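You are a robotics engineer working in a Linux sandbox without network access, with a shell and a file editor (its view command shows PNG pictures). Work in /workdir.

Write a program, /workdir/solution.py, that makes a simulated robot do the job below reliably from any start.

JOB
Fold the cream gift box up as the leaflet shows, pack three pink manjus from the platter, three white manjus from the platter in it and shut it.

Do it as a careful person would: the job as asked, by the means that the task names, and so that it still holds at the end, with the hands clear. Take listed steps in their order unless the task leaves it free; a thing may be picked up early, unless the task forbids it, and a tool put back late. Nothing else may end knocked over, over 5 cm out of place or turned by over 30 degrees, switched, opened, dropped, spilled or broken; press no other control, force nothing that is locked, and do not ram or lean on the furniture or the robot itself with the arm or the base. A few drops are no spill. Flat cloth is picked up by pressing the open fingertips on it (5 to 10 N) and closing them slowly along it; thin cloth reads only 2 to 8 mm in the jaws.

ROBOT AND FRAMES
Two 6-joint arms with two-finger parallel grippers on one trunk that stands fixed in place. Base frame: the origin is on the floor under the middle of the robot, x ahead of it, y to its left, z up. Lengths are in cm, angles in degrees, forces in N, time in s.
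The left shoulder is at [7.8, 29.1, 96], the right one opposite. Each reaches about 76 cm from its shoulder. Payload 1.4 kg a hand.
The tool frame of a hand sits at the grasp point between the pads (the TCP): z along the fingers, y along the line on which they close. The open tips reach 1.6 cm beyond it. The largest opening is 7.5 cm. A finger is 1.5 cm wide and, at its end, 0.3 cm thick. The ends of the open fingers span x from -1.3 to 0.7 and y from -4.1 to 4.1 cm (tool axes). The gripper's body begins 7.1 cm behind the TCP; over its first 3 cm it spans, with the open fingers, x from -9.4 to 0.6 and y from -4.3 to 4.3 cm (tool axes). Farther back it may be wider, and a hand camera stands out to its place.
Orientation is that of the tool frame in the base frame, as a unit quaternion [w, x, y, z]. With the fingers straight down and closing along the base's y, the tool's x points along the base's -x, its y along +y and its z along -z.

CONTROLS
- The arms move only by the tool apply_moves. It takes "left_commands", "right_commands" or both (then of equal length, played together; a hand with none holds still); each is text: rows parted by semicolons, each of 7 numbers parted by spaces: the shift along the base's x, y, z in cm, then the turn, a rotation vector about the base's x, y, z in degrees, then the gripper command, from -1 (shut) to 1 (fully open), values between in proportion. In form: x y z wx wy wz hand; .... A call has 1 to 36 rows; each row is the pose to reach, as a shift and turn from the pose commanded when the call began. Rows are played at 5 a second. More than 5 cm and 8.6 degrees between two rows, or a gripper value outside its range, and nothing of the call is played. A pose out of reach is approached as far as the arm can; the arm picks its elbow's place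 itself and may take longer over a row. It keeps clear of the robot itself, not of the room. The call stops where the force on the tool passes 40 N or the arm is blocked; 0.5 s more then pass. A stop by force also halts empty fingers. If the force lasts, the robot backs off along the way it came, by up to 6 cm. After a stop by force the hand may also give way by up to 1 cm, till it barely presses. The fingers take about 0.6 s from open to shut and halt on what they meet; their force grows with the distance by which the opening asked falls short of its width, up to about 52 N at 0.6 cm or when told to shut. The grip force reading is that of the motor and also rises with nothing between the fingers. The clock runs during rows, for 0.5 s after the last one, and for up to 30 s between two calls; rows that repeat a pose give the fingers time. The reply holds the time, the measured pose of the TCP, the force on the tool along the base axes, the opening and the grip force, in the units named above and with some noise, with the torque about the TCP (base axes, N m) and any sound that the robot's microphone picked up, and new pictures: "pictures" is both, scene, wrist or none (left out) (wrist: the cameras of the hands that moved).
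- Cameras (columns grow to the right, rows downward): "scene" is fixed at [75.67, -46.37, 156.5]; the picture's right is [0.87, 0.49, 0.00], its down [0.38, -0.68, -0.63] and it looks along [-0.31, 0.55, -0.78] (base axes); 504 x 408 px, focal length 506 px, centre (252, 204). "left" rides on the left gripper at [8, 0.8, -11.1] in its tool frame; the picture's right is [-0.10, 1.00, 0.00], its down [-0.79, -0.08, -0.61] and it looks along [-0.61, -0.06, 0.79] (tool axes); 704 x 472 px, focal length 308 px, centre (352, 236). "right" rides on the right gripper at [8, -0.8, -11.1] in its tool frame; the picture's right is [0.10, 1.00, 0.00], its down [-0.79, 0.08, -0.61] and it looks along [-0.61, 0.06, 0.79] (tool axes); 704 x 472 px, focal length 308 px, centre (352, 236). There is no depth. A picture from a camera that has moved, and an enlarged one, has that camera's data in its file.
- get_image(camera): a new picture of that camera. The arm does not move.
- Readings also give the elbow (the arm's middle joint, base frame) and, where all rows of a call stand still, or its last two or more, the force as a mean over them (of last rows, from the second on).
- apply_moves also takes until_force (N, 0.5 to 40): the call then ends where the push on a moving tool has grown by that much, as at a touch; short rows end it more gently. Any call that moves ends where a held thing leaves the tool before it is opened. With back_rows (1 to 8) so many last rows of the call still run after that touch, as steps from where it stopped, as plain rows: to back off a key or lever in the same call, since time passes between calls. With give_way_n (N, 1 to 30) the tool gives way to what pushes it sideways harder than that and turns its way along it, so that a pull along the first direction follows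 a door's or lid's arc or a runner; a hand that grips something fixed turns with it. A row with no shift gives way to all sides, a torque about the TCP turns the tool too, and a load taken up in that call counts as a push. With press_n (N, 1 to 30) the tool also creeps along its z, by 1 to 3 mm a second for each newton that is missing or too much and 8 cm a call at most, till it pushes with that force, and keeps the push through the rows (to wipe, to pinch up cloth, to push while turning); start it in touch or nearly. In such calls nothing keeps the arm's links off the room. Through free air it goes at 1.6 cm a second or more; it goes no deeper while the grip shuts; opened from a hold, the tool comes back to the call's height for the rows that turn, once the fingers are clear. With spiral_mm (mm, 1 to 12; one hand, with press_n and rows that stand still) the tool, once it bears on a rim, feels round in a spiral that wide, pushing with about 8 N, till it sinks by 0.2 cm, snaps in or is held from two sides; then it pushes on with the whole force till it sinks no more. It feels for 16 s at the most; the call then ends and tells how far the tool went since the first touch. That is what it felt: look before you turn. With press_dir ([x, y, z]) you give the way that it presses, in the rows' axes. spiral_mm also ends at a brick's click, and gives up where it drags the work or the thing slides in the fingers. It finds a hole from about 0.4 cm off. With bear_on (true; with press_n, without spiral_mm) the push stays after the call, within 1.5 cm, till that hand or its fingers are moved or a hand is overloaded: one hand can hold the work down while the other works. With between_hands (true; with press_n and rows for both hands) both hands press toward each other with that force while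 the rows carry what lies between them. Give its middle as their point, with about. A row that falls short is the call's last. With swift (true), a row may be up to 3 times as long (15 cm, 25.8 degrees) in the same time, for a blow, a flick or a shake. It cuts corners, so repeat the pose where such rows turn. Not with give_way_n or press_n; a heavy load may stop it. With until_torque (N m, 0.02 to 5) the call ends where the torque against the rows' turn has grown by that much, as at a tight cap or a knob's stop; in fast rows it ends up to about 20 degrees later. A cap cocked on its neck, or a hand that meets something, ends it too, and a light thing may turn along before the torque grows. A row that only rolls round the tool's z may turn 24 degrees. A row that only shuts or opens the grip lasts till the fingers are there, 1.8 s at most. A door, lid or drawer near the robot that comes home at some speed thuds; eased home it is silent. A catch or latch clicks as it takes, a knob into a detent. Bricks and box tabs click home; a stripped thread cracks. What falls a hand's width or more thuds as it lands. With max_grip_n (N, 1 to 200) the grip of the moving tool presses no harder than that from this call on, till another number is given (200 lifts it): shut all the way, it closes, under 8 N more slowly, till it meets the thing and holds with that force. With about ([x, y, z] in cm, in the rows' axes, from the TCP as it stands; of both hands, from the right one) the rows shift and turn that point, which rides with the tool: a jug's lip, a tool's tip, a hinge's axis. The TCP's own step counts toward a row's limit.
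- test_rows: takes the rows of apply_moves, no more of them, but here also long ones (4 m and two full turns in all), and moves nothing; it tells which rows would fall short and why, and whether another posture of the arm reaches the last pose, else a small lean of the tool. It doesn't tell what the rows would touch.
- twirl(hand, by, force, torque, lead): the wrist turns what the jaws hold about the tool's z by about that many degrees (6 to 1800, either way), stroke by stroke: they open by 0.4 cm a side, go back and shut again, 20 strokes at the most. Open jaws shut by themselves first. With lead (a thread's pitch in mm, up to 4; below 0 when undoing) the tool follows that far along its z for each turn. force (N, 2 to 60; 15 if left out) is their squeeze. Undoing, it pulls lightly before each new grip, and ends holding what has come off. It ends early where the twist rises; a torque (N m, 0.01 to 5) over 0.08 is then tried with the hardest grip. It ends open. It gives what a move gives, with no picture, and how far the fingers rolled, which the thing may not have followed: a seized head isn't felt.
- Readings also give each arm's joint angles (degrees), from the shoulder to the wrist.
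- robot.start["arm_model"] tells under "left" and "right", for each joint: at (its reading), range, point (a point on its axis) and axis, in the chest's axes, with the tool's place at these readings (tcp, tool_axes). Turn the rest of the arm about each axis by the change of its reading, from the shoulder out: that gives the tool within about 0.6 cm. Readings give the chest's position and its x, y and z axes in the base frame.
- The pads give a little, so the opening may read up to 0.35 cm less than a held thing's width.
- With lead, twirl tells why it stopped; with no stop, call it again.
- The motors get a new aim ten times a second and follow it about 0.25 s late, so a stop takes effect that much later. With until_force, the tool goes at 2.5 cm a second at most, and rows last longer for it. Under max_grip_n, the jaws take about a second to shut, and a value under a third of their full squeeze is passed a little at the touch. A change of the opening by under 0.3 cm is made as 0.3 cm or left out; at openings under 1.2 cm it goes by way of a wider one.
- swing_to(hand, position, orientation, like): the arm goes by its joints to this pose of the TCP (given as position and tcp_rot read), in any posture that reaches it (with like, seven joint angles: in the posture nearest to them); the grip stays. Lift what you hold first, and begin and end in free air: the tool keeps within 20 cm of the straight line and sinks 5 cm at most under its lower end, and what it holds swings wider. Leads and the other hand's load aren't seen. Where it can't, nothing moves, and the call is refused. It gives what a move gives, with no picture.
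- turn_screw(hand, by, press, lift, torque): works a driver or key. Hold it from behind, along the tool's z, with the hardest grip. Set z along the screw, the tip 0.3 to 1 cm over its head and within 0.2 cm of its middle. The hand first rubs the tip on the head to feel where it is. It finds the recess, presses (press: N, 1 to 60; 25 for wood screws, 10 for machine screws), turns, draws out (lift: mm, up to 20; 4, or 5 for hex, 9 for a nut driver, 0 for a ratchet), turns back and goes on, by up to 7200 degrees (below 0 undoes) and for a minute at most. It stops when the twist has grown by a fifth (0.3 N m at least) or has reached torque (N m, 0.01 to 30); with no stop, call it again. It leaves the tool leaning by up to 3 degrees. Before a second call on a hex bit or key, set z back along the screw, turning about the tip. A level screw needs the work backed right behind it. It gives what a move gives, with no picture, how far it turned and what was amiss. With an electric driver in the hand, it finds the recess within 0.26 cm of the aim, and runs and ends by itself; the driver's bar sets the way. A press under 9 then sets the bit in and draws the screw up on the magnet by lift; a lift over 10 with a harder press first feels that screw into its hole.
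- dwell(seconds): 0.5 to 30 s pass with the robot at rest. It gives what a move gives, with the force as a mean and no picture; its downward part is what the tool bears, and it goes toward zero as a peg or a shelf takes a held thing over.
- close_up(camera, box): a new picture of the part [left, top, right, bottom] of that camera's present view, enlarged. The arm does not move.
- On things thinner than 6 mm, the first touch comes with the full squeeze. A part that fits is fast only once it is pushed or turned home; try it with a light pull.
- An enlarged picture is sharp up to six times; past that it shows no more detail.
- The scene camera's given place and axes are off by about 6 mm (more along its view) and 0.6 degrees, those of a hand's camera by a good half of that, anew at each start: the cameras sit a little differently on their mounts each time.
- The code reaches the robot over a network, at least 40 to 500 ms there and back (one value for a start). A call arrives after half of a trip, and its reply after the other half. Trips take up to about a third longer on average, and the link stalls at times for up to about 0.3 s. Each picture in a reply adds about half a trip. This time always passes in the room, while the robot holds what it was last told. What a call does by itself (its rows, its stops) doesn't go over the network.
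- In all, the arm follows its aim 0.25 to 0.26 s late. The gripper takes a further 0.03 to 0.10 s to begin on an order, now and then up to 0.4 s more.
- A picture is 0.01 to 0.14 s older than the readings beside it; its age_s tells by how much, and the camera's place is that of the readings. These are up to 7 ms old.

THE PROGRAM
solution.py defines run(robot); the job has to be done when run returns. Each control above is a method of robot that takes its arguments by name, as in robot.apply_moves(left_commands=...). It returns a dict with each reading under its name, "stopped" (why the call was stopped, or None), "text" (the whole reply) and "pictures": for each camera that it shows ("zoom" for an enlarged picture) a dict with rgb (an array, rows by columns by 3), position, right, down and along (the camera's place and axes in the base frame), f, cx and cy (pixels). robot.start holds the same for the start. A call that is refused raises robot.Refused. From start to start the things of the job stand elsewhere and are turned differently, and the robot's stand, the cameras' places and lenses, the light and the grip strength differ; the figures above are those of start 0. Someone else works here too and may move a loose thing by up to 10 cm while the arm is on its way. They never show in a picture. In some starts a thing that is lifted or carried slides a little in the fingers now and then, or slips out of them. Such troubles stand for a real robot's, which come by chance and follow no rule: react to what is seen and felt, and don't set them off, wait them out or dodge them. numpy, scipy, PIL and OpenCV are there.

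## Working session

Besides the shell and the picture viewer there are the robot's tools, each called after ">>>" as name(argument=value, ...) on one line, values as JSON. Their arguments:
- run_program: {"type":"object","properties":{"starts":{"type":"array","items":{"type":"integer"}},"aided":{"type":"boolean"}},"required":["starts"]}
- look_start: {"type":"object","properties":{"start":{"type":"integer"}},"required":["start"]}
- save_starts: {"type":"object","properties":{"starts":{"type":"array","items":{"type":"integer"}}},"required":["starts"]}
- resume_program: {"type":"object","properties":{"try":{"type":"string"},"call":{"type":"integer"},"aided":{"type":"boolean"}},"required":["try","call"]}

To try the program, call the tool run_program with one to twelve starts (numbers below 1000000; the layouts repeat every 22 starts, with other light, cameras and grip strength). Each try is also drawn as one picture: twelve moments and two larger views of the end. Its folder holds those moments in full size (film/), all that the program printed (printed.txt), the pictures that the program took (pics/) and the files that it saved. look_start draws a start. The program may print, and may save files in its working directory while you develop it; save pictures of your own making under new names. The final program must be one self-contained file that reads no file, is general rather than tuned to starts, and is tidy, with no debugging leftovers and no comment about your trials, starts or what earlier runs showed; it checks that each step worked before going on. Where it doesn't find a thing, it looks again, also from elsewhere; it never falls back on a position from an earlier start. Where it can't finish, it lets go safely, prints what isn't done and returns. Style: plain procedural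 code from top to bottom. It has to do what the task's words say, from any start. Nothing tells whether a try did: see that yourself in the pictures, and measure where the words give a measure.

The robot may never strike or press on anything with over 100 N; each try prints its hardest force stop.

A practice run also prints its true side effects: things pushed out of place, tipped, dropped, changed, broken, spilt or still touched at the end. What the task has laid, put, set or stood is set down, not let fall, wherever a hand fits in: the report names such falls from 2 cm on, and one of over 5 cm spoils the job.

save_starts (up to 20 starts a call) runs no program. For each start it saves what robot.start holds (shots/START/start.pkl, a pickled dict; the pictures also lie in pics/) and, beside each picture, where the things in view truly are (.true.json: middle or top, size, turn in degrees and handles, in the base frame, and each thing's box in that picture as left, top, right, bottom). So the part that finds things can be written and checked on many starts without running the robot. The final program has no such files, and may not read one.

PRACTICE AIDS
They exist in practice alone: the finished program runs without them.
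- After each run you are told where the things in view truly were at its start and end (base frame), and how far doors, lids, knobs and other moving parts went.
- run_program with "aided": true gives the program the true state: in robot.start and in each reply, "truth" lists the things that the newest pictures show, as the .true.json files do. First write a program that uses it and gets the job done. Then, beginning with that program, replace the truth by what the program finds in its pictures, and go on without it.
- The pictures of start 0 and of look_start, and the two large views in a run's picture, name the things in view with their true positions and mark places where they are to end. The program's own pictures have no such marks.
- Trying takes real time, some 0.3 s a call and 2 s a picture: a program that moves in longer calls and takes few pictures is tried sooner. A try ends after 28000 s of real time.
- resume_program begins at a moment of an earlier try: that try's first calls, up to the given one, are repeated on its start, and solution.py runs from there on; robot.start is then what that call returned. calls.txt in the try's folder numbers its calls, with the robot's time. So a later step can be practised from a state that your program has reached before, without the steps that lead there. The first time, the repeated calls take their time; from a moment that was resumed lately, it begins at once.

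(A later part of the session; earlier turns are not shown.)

```bash
cd /workdir; cat src/4_see.py
```

```text
# ---------------------------------------------------------------- pictures

def project(view, points):
    d = (points - view['eye']) @ view['axes']
    return view['f'] * d[..., :2] / np.maximum(d[..., 2:], 1) + view['centre']


def given(picture):
    """The camera's axes and place as the robot tells them."""
    axes = np.c_[picture['right'], picture['down'], picture['along']]
    return Rotation.from_matrix(axes).as_matrix(), np.array(picture['position'], float)


def view_of(picture, axes, eye):
    """A picture with its camera, the tones of its red and blue, and a mask of what the robot leaves free."""
    rgb = picture['rgb']
    tone = cv2.GaussianBlur(np.log(rgb[..., ::2] + np.float32(20)), (0, 0), 0.8)
    return dict(rgb=rgb, tone=tone, free=np.ones(rgb.shape[:2], np.uint8), axes=axes, eye=eye,
                size=np.array(rgb.shape[1::-1]), f=picture['f'], centre=np.array([picture['cx'], picture['cy']]) - 0.5)


def scale_at(view, point):
    """Pixels to a cm."""
    return view['f'] / np.maximum((point - view['eye']) @ view['axes'][:, 2], 1)


def scene_view(points=None, margin=3.0):
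    """A new view of the scene camera, enlarged round the points if there are any."""
    if points is None:
        picture = call('get_image', camera='scene')['pictures']['scene']
    else:
        size, pixels = S['scene']['size'], project(S['scene'], points)
        low, high = np.clip([pixels.min(0), pixels.max(0)], 0, size)
        half = size * np.clip(np.max(((high - low) / 2 + margin * scale_at(S['scene'], points[0])) / size), 0.14, 0.5)
        middle = np.clip((low + high) / 2, half, size - half)
        picture = call('close_up', camera='scene', box=[int(v) for v in (*(middle - half), *(middle + half))])['pictures']['zoom']
    return masked(view_of(picture, S['scene']['axes'], S['scene']['eye']))


def masked(view):
    """Leave out of a view what the crossbar and the arms may hide."""
    free = np.ones_like(view['free'])
    corners = project(view, BAR[0] + (BAR[1] + 0.7) * list(product((-1, 1), repeat=3)))
    cv2.fillConvexPoly(free, cv2.convexHull(corners.astype(np.int32)), 0)
    for h in HANDS:
        shoulder, elbow = true_chain(h, joints(h))[2][1:3]
        centres = np.r_[balls(h, joints(h), S['reply'][h + '_finger_gap']), np.linspace(shoulder, elbow, 6)]
        for centre, radius in zip(centres, np.r_[RADII, [4.5] * 6]):
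            if (centre - view['eye']) @ view['axes'][:, 2] > 10:
                x, y = project(view, centre)
                cv2.circle(free, (int(x), int(y)), int((1.1 * radius + 0.7) * scale_at(view, centre)), 0, -1)
    return dict(view, free=free)


def sample(view, layer, points):
    """A layer of the view at the pixels that show the points; zero outside the picture."""
    pixels = project(view, points).astype(np.float32)
    return cv2.remap(view[layer], pixels.reshape(-1, pixels.shape[-2], 2), None, cv2.INTER_NEAREST).astype(float)


def hand_view(h):
    """A new view of a hand's camera, without its dark fingers."""
    picture = call('get_image', camera=h)['pictures'][h]
    view = view_of(picture, *camera_pose(h, joints(h)))
    dark = cv2.morphologyEx((view['rgb'].max(2) < 95).astype(np.uint8), cv2.MORPH_OPEN, np.ones((9, 9)))
    return dict(view, free=1 - cv2.dilate(dark, np.ones((7, 7))), picture=picture, joints=joints(h))


# ---------------------------------------------------------------- matching outlines

def edge_maps(view, reach):
    """For eight directions: how much more of an edge runs within reach of each pixel than round about."""
    gx, gy = (cv2.Sobel(view['tone'], -1, *order) / 8 for order in ((1, 0), (0, 1)))
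    disc = cv2.getStructuringElement(cv2.MORPH_ELLIPSE, (2 * int(0.7 * reach) + 1,) * 2)
    maps = []
    for c, s in turn(np.outer(np.arange(8) * 22.5, UP))[:, :2, 0].tolist():
        clear = np.maximum(((c * gx + s * gy) ** 2 - 4 * (c * gy - s * gx) ** 2).sum(-1), 0)
        clear = cv2.GaussianBlur(clear / (clear + 0.03 ** 2) * view['free'], (0, 0), 0.8)
        near = cv2.GaussianBlur(cv2.dilate(clear, disc), (0, 0), 0.5 * reach)
        maps.append((near - 0.15 - 0.7 * cv2.blur(near, (int(20 + 6 * reach),) * 2)) * view['free'])
    return np.pad(maps, ((0, 0), (1, 1), (1, 1)))


def support(view, maps, points, steps, shifts=np.zeros((1, 3))):
    """The length of an outline, in cm, that the picture bears out less what it denies, for each shift of it."""
    run = project(view, points + steps) - project(view, points)
    direction = np.round(np.arctan2(run[:, 0], -run[:, 1]) * 8 / np.pi).astype(int) % 8
    pixels = np.clip(project(view, points + shifts[:, None]) + 1.5, 0, np.array(maps.shape[:0:-1]) - 1).astype(int)
    return maps[direction, pixels[..., 1], pixels[..., 0]] @ (np.hypot(*run.T) / scale_at(view, points))


def grid(span, step):
    marks = step * np.arange(-round(span / step), round(span / step) + 1)
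    return np.array([(x, y, 0) for x in marks for y in marks])


def locate(view, outline, place, span, swing, step):
    """The place and axes, within span and swing of those given, at which an outline fits the picture best."""
    maps, shifts, found = edge_maps(view, max(1.5, step * scale_at(view, place[0]))), grid(span, step), []
    for yaw in 4 * step * np.arange(-round(swing / 4 / step), round(swing / 4 / step) + 1):
        axes = turn(yaw * UP) @ place[1]
        scores = support(view, maps, *outline((place[0], axes)), shifts)
        found.append((scores.max(), (place[0] + shifts[scores.argmax()], axes)))
    return max(found, key=lambda o: o[0])[1]


def refine(view, drawn, spread, ranges):
    """Fit unknowns to the nearest edges; returns them, and the share of the outline in sight that fits.

    drawn(x) gives pixels on the outline, pixels a step further along it, whether the picture has to darken
    to the right of it, and whether it is in sight."""
    x = np.zeros(len(spread))
    for reach in ranges:
        pixels, ahead, darkens, shown = drawn(x)
        shown = shown & np.all((pixels > 2) & (pixels < view['size'] - 3), 1)
        shown[shown] = view['free'][tuple(pixels[shown].astype(int).T[::-1])]
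        if shown.sum() < 8:
            return x, 0.0
        pixels, run = pixels[shown], (ahead - pixels)[shown]
        normal, offsets = unit(run[:, ::-1] * [-1, 1] + 1e-9), np.arange(-reach - 1, reach + 1.1, 0.5)
        line = (pixels[:, None] + offsets[:, None] * normal[:, None]).astype(np.float32)
        tone = cv2.remap(view['tone'], line, None, cv2.INTER_LINEAR, borderMode=cv2.BORDER_REPLICATE)
        fall = tone[:, :-2] - tone[:, 2:]
        slope = np.where(darkens[shown, None], fall @ [0.4, 1.0], np.hypot(fall[..., 0], fall[..., 1]))
        slope = slope * cv2.remap(view['free'], line, None, cv2.INTER_NEAREST)[:, 1:-1]
        before, here, after = slope[:, :-2], slope[:, 1:-1], slope[:, 2:]
        peaks = here * (here > before) * (here >= after) * (here > 0.025)
        rank = peaks / (peaks + 0.1) * np.exp(-0.5 * (offsets[2:-2] / reach) ** 2)
        pick = np.arange(len(pixels)), rank.argmax(1)
        error = offsets[2:-2][pick[1]] + 0.25 * (after - before)[pick] / np.maximum(2 * here - before - after, 1e-6)[pick]
        error = np.where(rank[pick] > 0, error, 99)
        J = np.stack([dot(drawn(x + 0.02 * d)[0][shown] - pixels, normal) / 0.02 for d in np.diag(spread)], 1)
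        noise, change = max(0.5, reach / 4), np.zeros(len(x))
        for _ in range(6):
            weight = rank[pick] / (1 + ((error - J @ change) / noise) ** 2) / (3 * noise) ** 2
            change = np.linalg.solve(J.T @ (weight[:, None] * J) + np.eye(len(x)), J.T @ (weight * error) - x / spread)
        x = x + change * spread
    return x, np.mean(np.abs(error - J @ change) < 1.2)


def shifted(place, x):
    return place[0] + [x[0], x[1], 0], turn(x[2] * UP) @ place[1]


def along_outline(corners, step=0.6):
    """Points spread along a polygon's sides, and the steps between them, anticlockwise."""
    corners = np.array(corners, float)
    if cv2.contourArea(corners.astype(np.float32), oriented=True) < 0:
        corners = corners[::-1]
    for a, b in zip(corners, np.roll(corners, -1, 0)):
        count = int(round(np.linalg.norm(b - a) / step))
        for i in range(count):
            yield np.r_[a + (b - a) * (i + 0.5) / count, 0], np.r_[(b - a) / count, 0]


# ---------------------------------------------------------------- seeing the box

@lru_cache(maxsize=None)
def card():
    """The blank as a raster of panel numbers, and points on the outline of both faces of each panel."""
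    y, x = np.mgrid[-20:33:0.05, -17:17:0.05]
    sheet, rows = np.full(x.shape, 255, np.uint8), []
    for i, (*_, corners) in enumerate(PANELS.values()):
        cv2.fillPoly(sheet, [np.round((np.array(corners) + [17, 20]) * 20).astype(np.int32)], i)
    outlines = [(i, 1, v[3]) for i, v in enumerate(PANELS.values())] + [(0, -1, SLOT), (0, -1, mirror(SLOT))]
    for (i, sense, corners), face in product(outlines, (1, -1)):
        for point, step in along_outline(corners):
            outward = sense * unit(cross(step, UP))
            beyond = panel_at(sheet, point + 0.08 * outward)
            crease = max(i, beyond) if beyond != 255 and sense > 0 else 0
            rows.append((i, face, point + 0.15 * (1 + face) * UP, face * sense * step, outward, crease))
    return (sheet, *map(np.array, zip(*rows)))


def panel_at(sheet, points):
    cells = np.clip((points[..., :2] + [17.025, 20.025]) * 20, 0, np.array(sheet.shape[::-1]) - 1).astype(int)
    return sheet[cells[..., 1], cells[..., 0]]


def box_edges(view, box, angles, without=()):
    """Points and steps on the card's edges; which of them border on a dark cut face, and which are in sight."""
    sheet, owner, face, flat, steps, outward, crease = card()
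    R, t = map(np.array, zip(*panel_poses(angles).values()))
    eye = apply(R.swapaxes(1, 2), (view['eye'] - box[0]) @ box[1] - t)
    points, sight = apply(R[owner], flat) + t[owner], unit(eye[owner] - flat)
    there = np.array([name not in without for name in PANELS])
    bent = np.array([abs(angles.get(name, 0)) > 35 and name not in without for name in PANELS])
    facing, cut = sight[:, 2] * face > 0, (0.3 * dot(sight, outward) * scale_at(view, box[0]) > 1.0) & (crease == 0)
    shown = there[owner] & np.where(crease > 0, facing & (face < 0) & bent[crease], facing | cut)
    for i in np.flatnonzero(there & ((t[:, 2] != 0) | (R[:, 2, 2] < 1))):
        local = (points[shown] - t[i]) @ R[i]
        f = (0.15 - local[:, 2:]) / (eye[i, 2] - local[:, 2:] + 1e-9)
        hit = panel_at(sheet, local + f * (eye[i] - local)) == i
        shown[shown] = ~(hit & (f[:, 0] > 0.003) & (f[:, 0] < 1) & (owner[shown] != i))
    lying = (points[:, 2] < 0.5) & (crease == 0) & (owner > 0)
    return box[0] + points @ box[1].T, apply((box[1] @ R)[owner], steps), cut | lying, shown


def box_outline(view, box, angles, without=()):
    """The edges in sight, each counted once."""
    points, steps, _, shown = box_edges(view, box, angles, without)
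    return points[shown], steps[shown]


def draw(view, points, steps, darkens, shown):
    return project(view, points), project(view, points + steps), darkens, shown


def family(names):
    """The panels named and all that hang on them."""
    found = set(names)
    for name, (parent, *_) in PANELS.items():
        if parent in found:
            found.add(name)
    return found


def bent(angles, name, value):
    """The angles with one crease changed; the two creases of the wall top count as one."""
    return {**angles, **(strip_at(angles.get('fw', 0), value) if name == 'wt' else {name: value})}


def find_creases(view, maps, box, angles, names, trust):
    """Try the whole swing of each crease named, from the base outward, keeping the likeliest few."""
    best, names = [(0.0, angles)], [name for name in PANELS if name in names and name != 'iw']
    for i, name in enumerate(names):
        step, last = (1.5 if name in ('fw', 'bw', 'l') else 3), (186 if name == 'wt' else 150 if name[-1] == 'e' else 120)
        values, found = np.arange(-15 if name[-1] == 'e' else -3, last, step), []
        expected = angles.get(name, 0) + (name == 'wt') * angles.get('iw', 0)
        doubts = trust * np.interp(np.abs(values - expected), [3, 12, 40, 180], [0, 0.5, 1, 1.3])
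        for doubt, so_far in best:
            trials = [bent(so_far, name, value) for value in values]
            scores = np.array([support(view, maps, *box_outline(view, box, trial, family(names[i + 1:])))[0] for trial in trials])
            scores = np.r_[-999, scores - doubts - doubt, -999]
            peaks = np.flatnonzero((scores[1:-1] > scores[:-2]) & (scores[1:-1] >= scores[2:]))
            found += [(scores[k + 1], doubt + doubts[k], trials[k]) for k in peaks]
        best = [o[1:] for o in sorted(found, key=lambda o: -o[0])[:3]]
    return best[0][1]


def fit_box(view, box, angles, loose):
    """The box's place and the angles of the loose creases, fitted closely, and how well they fit."""
    def state(x):
        return shifted(box, x), {**angles, **{name: angles.get(name, 0) + v for name, v in zip(loose, x[3:])}}

    spread = np.r_[0.5, 0.5, 2, [4.0] * len(loose)]
    x, fit = refine(view, lambda x: draw(view, *box_edges(view, *state(x))), spread, (5, 3, 2, 2))
    return (*state(x), fit)


def read_box(view, box, creases):
    """What a view shows of the box, when the given creases have been worked on."""
    angles, moved = S['angle'], family(creases)
    box = locate(view, lambda place: box_outline(view, place, angles, moved), box, 2.5, 7, 0.25)
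    maps = edge_maps(view, 0.2 * scale_at(view, box[0]))
    angles = find_creases(view, maps, box, angles, creases, 1.0)
    loose = [name for name in PANELS if name in creases or abs(angles.get(name, 0)) > 3]
    for name in loose:
        angles = find_creases(view, maps, box, angles, [name], 1.0 if name in creases else 4.0)
    return fit_box(view, box, angles, loose)


def corners_of(box, angles=None):
    """All corners of the card, were the box at the given place."""
    poses = panel_poses(S['angle'] if angles is None else angles)
    corners = np.concatenate([np.c_[PANELS[k][3], np.zeros(len(PANELS[k][3]))] @ R.T + t for k, (R, t) in poses.items()])
    return box[0] + corners @ box[1].T


def glance(box, creases):
    """Read the box from a view that has room for it also with the given creases flat."""
    view = scene_view(np.r_[corners_of(box), corners_of(box, {**S['angle'], **dict.fromkeys(creases, 0)})])
    seen('look', view, creases, read_box(view, box, creases), box)  #D
    return read_box(view, box, creases)


def look(*creases):
    """Find the box and the angles of its creases anew: where it should be, else round about; and then the food."""
    found = []
    for attempt, enough in enumerate((0.7, 0.6, 0.55, 0.45)):
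        if attempt > 1:
            park(*HANDS, aside=attempt - 2.0)
        box = S['box']
        if attempt:
            view = scene_view()
< truncated lines 288-310 >
...it, that the box is still where it was seen."""
    view = scene_view(corners_of(S['box']))
    outline = box_outline(view, S['box'], S['angle'])
    box, _, fit = fit_box(view, S['box'], S['angle'], [])
    seen('confirm', view, (), (box, S['angle'], fit), S['box'])  #D
    if sample(view, 'free', outline[0]).sum() > 60 and (fit < 0.45 or np.abs(corners_of(box) - corners_of(S['box'])).max() > 0.7):
        raise Trouble('the box has been moved')


# ---------------------------------------------------------------- seeing the platter and the manjus
PLATTER = np.array([6.9, 10.9, 0.4])
MANJU = np.array([(1.9, -1.4), (2.1, -1.1), (2.24, -0.75), (2.3, -0.35), (2.28, 0), (2.17, 0.35), (1.95, 0.7),
                  (1.6, 1.0), (1.15, 1.23), (0.6, 1.37), (0, 1.4)])


def in_box(point):
    x, y, z = (point - S['box'][0]) @ S['box'][1]
    return abs(x) < 10 and abs(y) < 7.5 and z < 5


def pinkness(rgb):
    return (rgb[..., 0] + rgb[..., 2] - 2 * rgb[..., 1]) / (rgb.sum(-1) + 30)


def platter_edges(view, place, grown=(0, 0)):
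    """The platter's outline: its foot on the camera's side and its top on the others."""
    points, steps = map(np.array, zip(*along_outline(PLATTER[:2] * [(1, 1), (-1, 1), (-1, -1), (1, -1)])))
    points, steps = points * (1 + np.r_[grown, 0] / PLATTER) @ place[1].T, steps @ place[1].T
    far = dot(cross(steps, UP), view['eye'] - place[0] - points) < 0
    return place[0] + points + np.outer(far, 2 * PLATTER[2] * UP), -steps


def find_platter(view, place, span, swing):
    place = locate(view, lambda place: platter_edges(view, place), place, span, swing, 0.5)
    every = np.ones(len(platter_edges(view, place)[0]), bool)
    x, fit = refine(view, lambda x: draw(view, *platter_edges(view, shifted(place, x), x[3:]), every, every),
                    np.array([0.5, 0.5, 2, 0.3, 0.3]), (8, 5, 3, 2))
    if fit > 0.5:
        centre, axes = shifted(place, x)
        S['things']['platter'] = centre + PLATTER[2] * UP, axes, PLATTER + np.r_[x[3:], 0]
    return fit > 0.5


def manju_edges(view, centre):
    """The outline of a manju as the camera sees it."""
    axes = frame(centre - view['eye'], view['axes'][:, 0])
    around = turn(np.outer(np.arange(0, 360, 9), UP))[..., 0] @ axes.T
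    level = np.hypot(around[:, 0], around[:, 1]) + 1e-6
    radius, height = MANJU[np.argmax(np.c_[level, around[:, 2]] @ MANJU.T, 1)].T
    return centre + around * [1, 1, 0] * (radius / level)[:, None] + np.outer(height, UP), 0.35 * cross(around, axes[:, 2])


def resting(view, point):
    """Where on the line of sight through a point a manju's middle is when it lies on what is there."""
    def at(height):
        return point + (view['eye'] - point) * (TABLE + height + 1.4 - point[2]) / (view['eye'] - point)[2]

    centre, axes, half = S['things']['platter']
    if np.all(np.abs((at(0.8) - centre) @ axes)[:2] < half[:2] + 0.5):
        return at(0.8)
    return at(0.3 if panel_at(card()[0], (at(0.3) - S['box'][0]) @ S['box'][1]) != 255 else 0)


def find_manjus(view, centre, span):
    """The manjus that a view shows round a point, the clearest first."""
    maps, found = edge_maps(view, max(1.5, 0.2 * scale_at(view, centre))), []
    tile = min(span, 4)
    shifts = grid(tile, 0.2)
    middles = centre + grid(2 * tile * np.ceil((span - tile) / tile / 2), 2 * tile)
    scores = np.concatenate([support(view, maps, *manju_edges(view, middle), shifts) for middle in middles])
    places = (middles[:, None] + shifts).reshape(-1, 3)
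    while scores.max() > 4.0:
        place, score = places[scores.argmax()], scores.max()
        scores = scores * (np.linalg.norm(places - place, axis=1) > 3)
        top = sample(view, 'rgb', place + 0.3 * UP + grid(0.9, 0.3))[0]
        colour, upper = np.median(top, 0), manju_edges(view, place)[0][:, 2] > place[2] - 0.9
        pink = pinkness(colour) > 0.035
        if colour[2] > (0.55 if pink else 0.7) * colour[0] > 55 and top[:, 1].std() < 0.15 * colour[1]:
            x, fit = refine(view, lambda x: draw(view, *manju_edges(view, place + [*x, 0]), upper & False, upper),
                            np.array([0.5, 0.5]), (5, 3, 2))
            found.append(dict(colour='pink' if pink else 'white', at=resting(view, place + [*x, 0])))
            found[-1].update(score=score, rgb=colour, fit=fit)  #D
    return found


def match_manjus(found):
    """Give each manju that isn't packed the nearest one seen of its colour."""
    taken = [m['at'] for m in S['manjus'] if m['packed'] or m['seen']]
    pairs = [(np.linalg.norm(m['at'] - f['at']), m, f) for m in S['manjus'] for f in found if m['colour'] == f['colour']]
    for _, manju, sighting in sorted(pairs, key=lambda o: o[0]):
        if not (manju['packed'] or manju['seen']) and all(np.linalg.norm(sighting['at'] - p) > 3.5 for p in taken):
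            manju.update(at=sighting['at'], seen=True)
            taken.append(manju['at'])
    return all(m['packed'] or m['seen'] for m in S['manjus'])


def look_at_food():
    """Find the platter and the manjus that aren't packed: first on it, then in the box, then round about."""
    for manju in S['manjus']:
        manju['seen'] = False
    for span in (1, 13):
        centre, axes, _ = S['things']['platter']
        view = scene_view(centre + grid(10 + span, 10 + span), 0)
        if find_platter(view, (centre - PLATTER[2] * UP, axes), span + 1, 3 * span):
            break
    centre = S['things']['platter'][0] + 1.8 * UP
    found = find_manjus(view, centre, 12)
    seen_food(view, found)  #D
    if not match_manjus(found):
        around = sorted(centre + grid(20, 20), key=lambda p: np.linalg.norm(p - S['box'][0]))
        for centre in [W(0, 0, 1.7)] + [p for p in around if (p @ BEARING)[1] < S['back'] - 10]:
            view = scene_view(centre + grid(11, 11), 0)
            found = find_manjus(view, centre, 12)
            seen_food(view, found)  #D
            if match_manjus(found):
                break


def sight_manju(h, manju):
    """Where the camera of a hand that stands over a manju sees it."""
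    view = hand_view(h)
    view['free'][:] = 1
    found = find_manjus(view, manju['at'], 2.0)
    seen_food(view, found, h)  #D
    if not found or found[0]['colour'] != manju['colour']:
        raise Trouble('the manju is not where it was')
    return found[0]['at']


# ---------------------------------------------------------------- finding the things and calibrating
FINGERTIPS = np.array([[0.58, -3.96, 1.58], [0.58, 3.96, 1.58]])
STANCES = [(10, 0, 0, 0), (30, 20, 45, -4), (45, 0, 0, 3), (30, -20, -45, 0), (20, 10, -10, 5),
           (38, -10, 20, -3), (15, -15, 30, 2), (25, 15, -30, -2)]


def fit_camera(view, box, doubt=1.0, tries=1):
    """The view with its camera so placed that it shows the flat blank at the given place; and how well it fits."""
    def moved(x):
        return dict(view, axes=turn((first + x)[:3]) @ view['axes'], eye=view['eye'] + (first + x)[3:])

    edges, spread, found = box_edges(view, box, {}), np.repeat([doubt, doubt ** 0.5], 3), []
    ranges = [reach for reach in (45, 30, 30, 20, 20, 12, 12, 8, 5, 3, 2, 2) if reach < 12 * doubt]
    for attempt in range(tries):
        first = S['dice'].normal(size=6) * spread * 0.7 * (attempt > 0)
        x, fit = refine(view, lambda x: draw(moved(x), *edges), spread, ranges)
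        found.append((moved(x), fit))
        if fit > 0.9:
            break
    return max(found, key=lambda o: o[1])


def over_blank(h, pitch, side, roll, shift):
    """A free pose from which the hand's camera looks at the blank."""
    options = []
    for back, across in product(range(-12, 29, 4), (-6, 0, 6)):
        target = W(shift + across, -2, 0) - back * radial(h, W(0, 0, 0))
        R = tool(h, target, pitch, side, roll)
        sight, camera = R @ [-0.35, 0, 0.93], R @ [8, 0, -12.7]
        p = target + sight * (10 + camera[2]) / sight[2] - camera
        options.append((np.hypot(back, across) / 10, h, [way(p, R, 7.5)], ()))
    return [o['path'][0] for o in ranked(options, enough=3.0) if o['room'] > 2][:1]


def note_mount(h, picture):
    """Add to what is known of where the camera is meant to sit on the hand."""
    axes, eye = given(picture)
    T, O = chain(h, np.array(S['reply'][h + '_joint angles'])[JOINTS])[:2]
    S['mounts'][h].append(np.r_[rotvec(O.T @ axes), (eye - T) @ O])
    mean = np.mean(S['mounts'][h], 0)
    S['mount'][h] = turn(mean[:3]), mean[3:]


def views_of_blank(h):
    """Pictures of the flat blank from several postures, each with its camera's true place in the box frame."""
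    views, (o, B) = [], S['box']
    for stance in STANCES:
        for w in over_blank(h, *stance) if len(views) < 5 else ():
            travel(h, w['p'], w['R'], 7.5)
            move(hold=1, **{h: way()})
            view = hand_view(h)
            note_mount(h, view.pop('picture'))
            view, fit = fit_camera(view, S['box'], 4.0, tries=12)
            D.setdefault('cal', []).append(dict(view, tone=0, box=(o, B), fit=fit))  #D
            if fit > 0.8:
                views.append(dict(view, axes=B.T @ view['axes'], eye=(view['eye'] - o) @ B))
    park(h)
    return views


def fingertip_pixel(red, guess):
    x0, y0 = int(guess[0]) - 25, int(guess[1]) - 25
    patch = cv2.GaussianBlur(red.astype(np.float32), (0, 0), 0.7)[y0:y0 + 60, x0:x0 + 50]
    low, high = np.percentile(patch[45:], 15), np.median(patch[:8])
    dark = np.clip((high - patch) / (high - low), 0, 1)
    labels = cv2.connectedComponents(cv2.morphologyEx((dark > 0.5).astype(np.uint8), cv2.MORPH_OPEN, np.ones((3, 3))))[1]
    ys, xs = np.nonzero(labels == np.bincount(labels[-1], labels[-1] > 0).argmax())
    top = ys.min()
    column = xs[ys <= top + 2].mean()
    profile = map_coordinates(dark, [np.arange(top - 3, top + 3), np.full(6, column)], order=1)
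    return np.array([x0 + column, y0 + top + 2.5 - np.clip(profile / max(profile[-1], 0.1), 0, 1).sum()])


def calibrate(views):
    """Fit both arms' errors and the blank's place to the hands' views; returns the place and the typical misfit."""
    def tips(h, cal):
        R, t = S['mount'][h]
        return project(dict(views[h][0], axes=turn(cal[21:24]) @ R, eye=t + cal[24:27]), FINGERTIPS)

    def unknowns(x):
        return shifted(S['box'], x[:3]), dict(zip(HANDS, CAL_MEAN + x[3:].reshape(2, -1) * CAL_SPREAD))

    def errors(x):
        (o, B), cal = unknowns(x)
        found = [x]
        for h in HANDS:
            found.append((tips(h, cal[h]) - fingers[h]).ravel() / 0.5)
            for view in views[h]:
                axes, eye = camera_pose(h, view['joints'], cal[h])
                found.append(rotvec(axes @ (B @ view['axes']).T) / 0.15)
                found.append((eye + 22 * axes[:, 2] - o - B @ (view['eye'] + 22 * view['axes'][:, 2])) / 0.05)
        return np.concatenate(found)

    reds = {h: np.max([view['rgb'][..., 0] for view in views[h]], 0) for h in HANDS}
    fingers = {h: np.array([fingertip_pixel(reds[h], guess) for guess in tips(h, CAL_MEAN)]) for h in HANDS}
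    fit = least_squares(errors, np.zeros(3 + 2 * len(CAL_MEAN)), loss='soft_l1', f_scale=2.5, max_nfev=20)
    box, S['cal'] = unknowns(fit.x)
    return box, np.sqrt(np.mean(fit.fun[len(fit.x):] ** 2))


def find_blank(aside):
    """The flat blank's place by the scene camera, and an enlarged view of it."""
    park(*HANDS, aside=aside)
    view = scene_view()
    box = locate(view, lambda place: [v[::3] for v in box_outline(view, place, {})],
                 (np.array([42.0, 10.0, TABLE]), BEARING), 28, 90, 0.7)
    view = scene_view(corners_of(box))
    box = read_box(view, box, ())[0]
    if fit_camera(view, box)[1] < 0.6:
        raise Trouble('the blank is not to be seen')
    return box, view


def find_food():
    """Find the platter, beginning at what is pink, and the manjus on it."""
    view, points = scene_view(), np.array([50, 0, TABLE + 2.5]) + grid(45, 0.7)
    rgb = sample(view, 'rgb', points)[0]
    pink = points[(pinkness(rgb) > 0.06) & (rgb[:, 2] > 0.95 * rgb[:, 1]) & (rgb[:, 0] > 120)]
    if not len(pink) or not find_platter(view, (np.median(pink, 0) - 2.5 * UP, BEARING), 12, 90):
        raise Trouble('the platter is not to be seen')
    centre = S['things']['platter'][0] + 1.8 * UP
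    view = scene_view(centre + grid(11, 11), 0)
    found = find_manjus(view, centre, 12)
    seen_food(view, found)  #D
    S['manjus'] = []
    for colour in ('pink', 'white'):
        S['manjus'] += [dict(m, seen=True, packed=False) for m in found if m['colour'] == colour][:3]
    if len(S['manjus']) < 6:
        raise Trouble('the manjus are not all to be seen')


def find_bounds():
    """Note how far the box may go: back to the leaflet that leans behind the blank, and forward to the table's edge."""
    u, v, _ = (corners_of(S['box']) @ BEARING).T
    S['back'] = v.max()
    axes = BEARING @ turn([-15, 0, 0])
    S['things']['leaflet'] = BEARING @ [u.mean(), v.max() + 1.5, TABLE] + 20 * axes[:, 1], axes, np.array([40, 20, 32.0])
    view, ahead = scene_view(), v.min() - np.arange(1, 20, 0.5)
    strips = np.array([[(x, y, TABLE) for x in u.mean() + np.arange(40)] for y in ahead]) @ BEARING.T
    change = np.abs(sample(view, 'tone', strips[2:]) - sample(view, 'tone', strips[:-2])).max(-1)
    edge = np.flatnonzero(np.median(change, 1) > 0.15)
    S['front'] = ahead[edge[0] + 1] if len(edge) else v.min()


def survey():
    """Find the things, and measure the errors of the arms and the cameras on the flat blank."""
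    pictures = S['robot'].start['pictures']
    camera = view_of(pictures['scene'], *given(pictures['scene']))
    S['mounts'] = {h: [] for h in HANDS}
    for h in HANDS:
        note_mount(h, pictures[h])
    for attempt in range(4):
        S['scene'] = {key: camera[key] for key in ('axes', 'eye', 'size', 'f', 'centre')}
        try:
            S['box'] = find_blank(attempt % 2)[0]
            find_food()
            find_bounds()
            views = {h: views_of_blank(h) for h in HANDS}
            (o, B), view = find_blank(attempt % 2)
            if np.abs(corners_of((o, B)) - corners_of(S['box'])).max() > 0.8 or min(map(len, views.values())) < 4:
                raise Trouble('the hands have too few good views of the blank')
            S['box'], misfit = calibrate(views)
            spin = S['box'][1] @ B.T
            view = dict(view, axes=spin @ view['axes'], eye=S['box'][0] + spin @ (view['eye'] - o))
            view, fit = fit_camera(view, S['box'])
            print('   calibrated', round(misfit, 2), round(fit, 2), np.round([v['fit'] for v in D['cal']], 2)); dump('cal', D.pop('cal'))  #D
            if misfit < 2 and fit > 0.6:
                S['scene'].update(axes=view['axes'], eye=view['eye'])
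                find_food()
                find_bounds()
                look()  #D
                return
        except Trouble as trouble:
            print('Looking round: %s' % trouble)
            withdraw()
    raise Trouble('the things could not be found and measured')
```

```bash
cd /workdir; cat mk.sh lg.sh; ls dev; cat dev/hooks.py dev/watch.py dev/t6.py dev/dry.py dev/ed.py
```

```text
#!/bin/bash
# ./mk.sh aided|seeing|final ["RESUME tuple"] [extra files]
cd /workdir; mode=$1; resume=${2:-None}; shift; shift
case $mode in
aided) ( cat src/[12356]*.py; echo 'SL=[SLOT,mirror(SLOT)]'; sed -e '/^from model/d' -e 's/project(/project0(/g' -e 's/SLOTS/SL/' dev/edge.py; cat dev/vis0.py dev/hooks.py dev/aided.py "$@"; echo "RESUME=$resume" ) > solution.py;;
seeing) ( cat src/[1-6]*.py dev/hooks.py dev/watch.py "$@"; echo "RESUME=$resume" ) > solution.py;;
final) cat src/[1-6]*.py | sed -e '/  #D$/d' -e 's/; show(.*  #S$//' > solution.py;;
esac
python3 -m py_compile solution.py
#!/bin/bash
# lg.sh RUNPREFIX [grep -v pattern]
for r in /workdir/runs/$1*; do echo "== $(basename $r) $(tail -1 $r/calls.txt | cut -c1-20)"; grep -v "${2:-^ >\|   @}" $r/log.txt | cut -c1-${W:-170}; done
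aided.py
an1.py
an10.py
an11.py
an12.py
an13.py
an14.py
an2.py
an3.py
an4.py
an5.py
an6.py
an7.py
an8.py
an9.py
body.py
boxfk.py
cal0.py
core.py
devlib.py
dry.py
e0.py
e1.py
e10.py
e11.py
e12.py
e13.py
e14.py
e15.py
e16.py
e17.py
e18.py
e19.py
e2.py
e20.py
e21.py
e3.py
e4.py
e5.py
e6.py
e7.py
e8.py
e9.py
ed.py
edge.py
f1.py
f2.py
f3.py
f4.py
f5.py
f6.py
f7.py
f8.py
f8_ok.py
hooks.py
kin.py
lib0.py
model.py
rect.py
room.py
t1.py
t2.py
t3.py
t4.py
t5.py
t6.py
t7.py
t8.py
vis0.py
vt.py
watch.py
why.py

# ======== dev helpers
import pickle, os, glob, time
from collections import Counter
np.set_printoptions(precision=2, suppress=True, linewidth=200)
D={'n':0,'T':{},'M':[],'shown':{}}
DRY=globals().get('DRY',False)
_call=call
def note(r):
    t=r.get('truth')
    if t:
        for x in t:
            if 'manju' in x['name']: continue
            k=x['name'].replace('cream gift box','').strip() or 'box'
            if 'now' in x: k=''.join(w[0] for w in k.split())
            D['T'][k]=dict(x,n=D['n'])
        D['M']=[x for x in t if 'manju' in x['name']]
def call(name,**k):
    r=_call(name,**k); D['n']+=1; note(r)
    if name not in ('close_up','get_image'):
        for l in r['text'].split('\n'):
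            if l and not l.startswith(('clock','left_','right_','chest','left joints allow','right joints allow','stops so far')): print('   #',D['n'],l[:200])
    return r
def dump(tag,extra=None):
    if not DRY: pickle.dump(({a:b for a,b in S.items() if a not in('robot','reply')},D,{a:b for a,b in S['reply'].items() if a not in('pictures','truth')},extra),open('%s_%d.pkl'%(tag,D['n']),'wb'))
def resumed(robot,steps):
    if not RESUME or (robot.start['clock']<1 and not DRY): note(robot.start); return steps[:globals().get('LAST',9)]
    for run,n,first in RESUME if isinstance(RESUME,list) else [RESUME]:
        a,b,r,_=pickle.load(open(glob.glob('/workdir/runs/%s/'%run)[0]+'state_%d.pkl'%n,'rb'))
        if np.abs(np.subtract(r['right_joint angles'],robot.start['right_joint angles'])).max()<0.5 and abs(r['clock']-robot.start['clock'])<8: break
    S.update(a); D.update(b); D['shown']={}
    if DRY: S['reply']=r
    return first if isinstance(first,list) else steps[first:]
def tbox():
    b=D['T']['box']; return np.array([b['centre'][0],b['centre'][1],72.0]),turn([0,0,b['yaw']])
def angles():
    return ' '.join(f"{k}={v['now']:.0f}" for k,v in D['T'].items() if 'now' in v and v['n']==D['n'] and abs(v['now']-D['shown'].get(k,0))>0.9 and not D['shown'].update({k:v['now']}))
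def show(tag='',hands=HANDS):
    if DRY: return
    r=S['reply']; o,B=S['box']; s=f"[{D['n']}] {tag}"
    for h in hands:
        p,R=pose(h); a,Ra=aim(h)
        s+=f" {h[0].upper()} {(B.T@(p-o)).round(1)} e{(B.T@(p-a)).round(1)} F{(B.T@r[h+'_contact_force']).round(0)} g{r[h+'_finger_gap']:.1f}"
    b=D['T'].get('box')
    print(re.sub(' +',' ',s).replace('[ ','['),angles(),(f"box{(B.T@(np.array(b['centre'])-o)).round(1)[:2]}{b['yaw']-rotvec(B)[2]:.0f}" if b and b['n']==D['n'] else ''))
def debug(what,*os):
    o,B=S['box']
    print(re.sub(' +',' ',' > '+what+' '+' '.join(f"{a['hand'][0]} c{a['cost']:.1f} {a['why'][1]}{a['why'][0]:.1f} p{(B.T@(a['path'][0]['p']-o)).round(0)} z{(B.T@a['path'][0]['R'][:,2]).round(1)[:2]}" for a in os)).replace('[ ','['))
_ranked=ranked
def ranked(options, enough=1.5, keep=200):
    out=_ranked(options, enough, keep)
    if not out and DRY and globals().get('WHYALL'):
        c=Counter(); best={}
        for cost,h,path,touch in options[:600]:
            WHY[0]=(0,'reach'); r,_=rate(h,path,touch); k=h[0]+':'+WHY[0][1]; c[k]+=1; best[k]=max(best.get(k,-99),r)
        print('   why',len(out),'of',len(options),*[f'{k} n{n} {best[k]:.1f};' for k,n in c.most_common(6)])
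    return out
import builtins
def print(*a,**k):
    if DRY or str(a[0]).startswith(('Stopped','The box is')): builtins.print(*a,**k)
    if not DRY:
        with open('log.txt','a') as f: builtins.print(*a,**k,file=f)

# ======== logs against the truth, and checkpoints
T0=time.time()
def small(view): return {k:v for k,v in view.items() if k not in('tone','picture')}
def seen(kind,view,creases,res,guess):
    box,a,q=res; n=D['n']; b=D['T'].get('box'); o=box[0]@BEARING; s=''
    if b and b['n']==n:
        e=np.array(b['centre'])-box[0]; D.setdefault('e0',e); s=f"e{(e-D['e0'])[:2].round(1)} {b['yaw']-rotvec(box[1])[2]:.0f}"
    tr={k:v['now'] for k,v in D['T'].items() if 'now' in v and v['n']==n}
    if kind=='look' or q<0.65:
        print(re.sub(' +',' ',f" = [{n}] {kind} u{o[0]:.1f} v{o[1]:.1f} {rotvec(box[1])[2]:.0f} q{q:.2f} {s}"),*[f"{k}{a.get(k,0):.0f}"+(f"/{tr[k]:.0f}" if k in tr and abs(tr[k]-a.get(k,0))>2.5 else '') for k in PANELS if k in creases or abs(a.get(k,0)-S['angle'].get(k,0))>2.5 or abs(tr.get(k,a.get(k,0))-a.get(k,0))>4])
    pickle.dump(dict(kind=kind,view=small(view),creases=creases,prior=dict(S['angle']),guess=guess,res=res,truth=tr,tbox=b if b and b['n']==n else None),open('v_%d.pkl'%n,'wb'))
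def seen_food(view,found,h=None):
    e0=D.get('e0',np.zeros(3))*[1,1,0]; M=D['M']
    err=[min([np.linalg.norm(x['centre']-e0-m['at']) for x in M if m['colour'] in x['name']]+[9]) for m in found]
    if h or len(found)<sum(not m['packed'] for m in S['manjus']) or max(err+[0])>0.5 or not S['manjus']: print('   food',D['n'],h or '',np.round(err,1),np.round([m['score'] for m in found]))
    if h or S['angle'].get('bw',0)>10 or not S['manjus']: pickle.dump(dict(view=small(view),M=M,e0=e0,h=h,S={k:S[k] for k in('box','things','manjus','angle')}),open('f_%d.pkl'%D['n'],'wb'))
def checkpoint(): dump('state'); print('   @',D['n'],'cpu %d wall %d'%(time.process_time(),time.time()-T0))
if DRY:
    def look(*c): pass
    def confirm_box(): pass
    def glance(box,c): return box,S['angle'],1
    def sight_manju(h,m): return m['at']
    def survey():
        S['box']=tbox(); S['manjus']=[dict(colour=x['name'].split()[0],at=np.array(x['centre']),seen=True,packed=False) for x in D['M']]
        c=np.mean([m['at'] for m in S['manjus']],0); S['things']['platter']=(np.array([c[0],c[1],72.4]),BEARING,PLATTER)
        pic=S['robot'].start['pictures']['scene']; globals()['scene_view']=lambda: view_of(pic,*given(pic)); find_bounds()
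        print('front',S['front'],'true',(c@BEARING)[1]-24,'back',S['back'])
        park(*HANDS)
        for h in HANDS:
            n=0
            for st in STANCES:
                for w in over_blank(h,*st) if n<5 else (): travel(h,w['p'],w['R'],7.5); n+=1
            print('views',h,n); park(h)
"""t6.py start : which hands/costs the planner finds for ops at several work poses"""
import sys,re
src=open('/workdir/dev/dry.py').read().replace("t=time.time(); G['run']","#")
args=sys.argv[2:]; sys.argv=sys.argv[:2]; exec(src)
import builtins
G['begin'](Fake()); G['note'](st); _p=G['print']; G['print']=lambda *a,**k:None; G['survey']()
class Got(Exception): pass
def dbg(what,*o): raise Got(' '.join(f"{a['hand'][0]}{a['cost']:.1f}/{a['room']:.1f}" for a in o))
G['debug']=dbg
base=dict(ls=82,rs=84); ears=dict(base,lfe=92,rfe=92,lbe=95,rbe=95)
ops0=[('lf2',dict(base,lfe=62),lambda:G['fold_ear']('lfe',150)),('lfe',base,lambda:G['fold_ear']('lfe',150)),('rfe',dict(base,lfe=92),lambda:G['fold_ear']('rfe',150)),('lbe',dict(base,lfe=92,rfe=92),lambda:G['fold_ear']('lbe',154)),('rbe',dict(ears,rbe=0),lambda:G['fold_ear']('rbe',154)),
 ('nl',dict(ears,ls=72),lambda:G['fold_up']('ls',94)),('nr',dict(ears,rs=75),lambda:G['fold_up']('rs',94)),('lift',ears,G['lift_front']),('raise',dict(ears,fw=12),G['raise_front']),('roll',dict(ears,fw=26,wt=3,iw=53),G['roll_front'])]
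import os
ops=[o for o in ops0 if o[0] in os.environ.get('OPS',o[0])]
for a in args:
    u,v=map(float,a.split(',')); out=''
    for name,ang,f in ops:
        S['box']=G['BEARING']@[u,v,72],G['BEARING']; S['angle']=dict(ang)
        try: f()
        except Got as g: out+=f' {name}:{g};'
        except G['Trouble'] as g: out+=f' {name}:NONE;'
    print(a,out)
"""dry run: python3 dry.py start [why]  (solution.py with a perfect kinematic robot)"""
import sys,os,pickle,json,numpy as np,time
os.makedirs('/tmp/dry',exist_ok=True); os.chdir('/tmp/dry')
G={'DRY':True,'WHYALL':len(sys.argv)>2}; exec(compile(open('/workdir/solution.py').read(),'solution.py','exec'),G); S=G['S']
k=int(sys.argv[1]) if len(sys.argv)>1 else 0
st=pickle.load(open(f'/workdir/shots/{k}/start.pkl','rb'))
st['truth']=json.load(open(f'/workdir/shots/{k}/pics/000_scene.true.json'))['things']
class Fake:
    start=st; Refused=RuntimeError
    def __getattr__(s,n): return lambda **k: dict({a:b for a,b in st.items() if a!='truth'},text='',stopped=None)
_play=G['play']
def play(rows,hold=0,**o):
    _play(rows,hold,**o); r=S['reply']=dict(S['reply'])
    for h in G['HANDS']:
        r[h+'_joint angles']=list(np.insert(S['aim'][h],2,0)); r[h+'_finger_gap']=S['grip'][h] or (4.4 if S['angle'].get('bw',0)>10 else 0.9)
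G['play']=play; G['joints']=lambda h:S['aim'][h]
_d=G['call']
def call(n,**k):
    r=S['reply']; out=_d(n,**k); S['reply']=r; S['clicks']+=2; return out
G['call']=call
t=time.time(); G['run'](Fake()); print('dry done',k,G['D']['n'],'calls',round(time.time()-t),'s')
def edit(p,*pairs):
    p='/workdir/'+p; s=open(p).read()
    for a,b in zip(pairs[::2],pairs[1::2]):
        assert a in s,(p,a[:60]); s=s.replace(a,b)
    open(p,'w').write(s)
def cut(p,start,end,new):
    p='/workdir/'+p; s=open(p).read(); i=s.index(start); j=s.index(end,i) if end else len(s); open(p,'w').write(s[:i]+new+s[j:])
```

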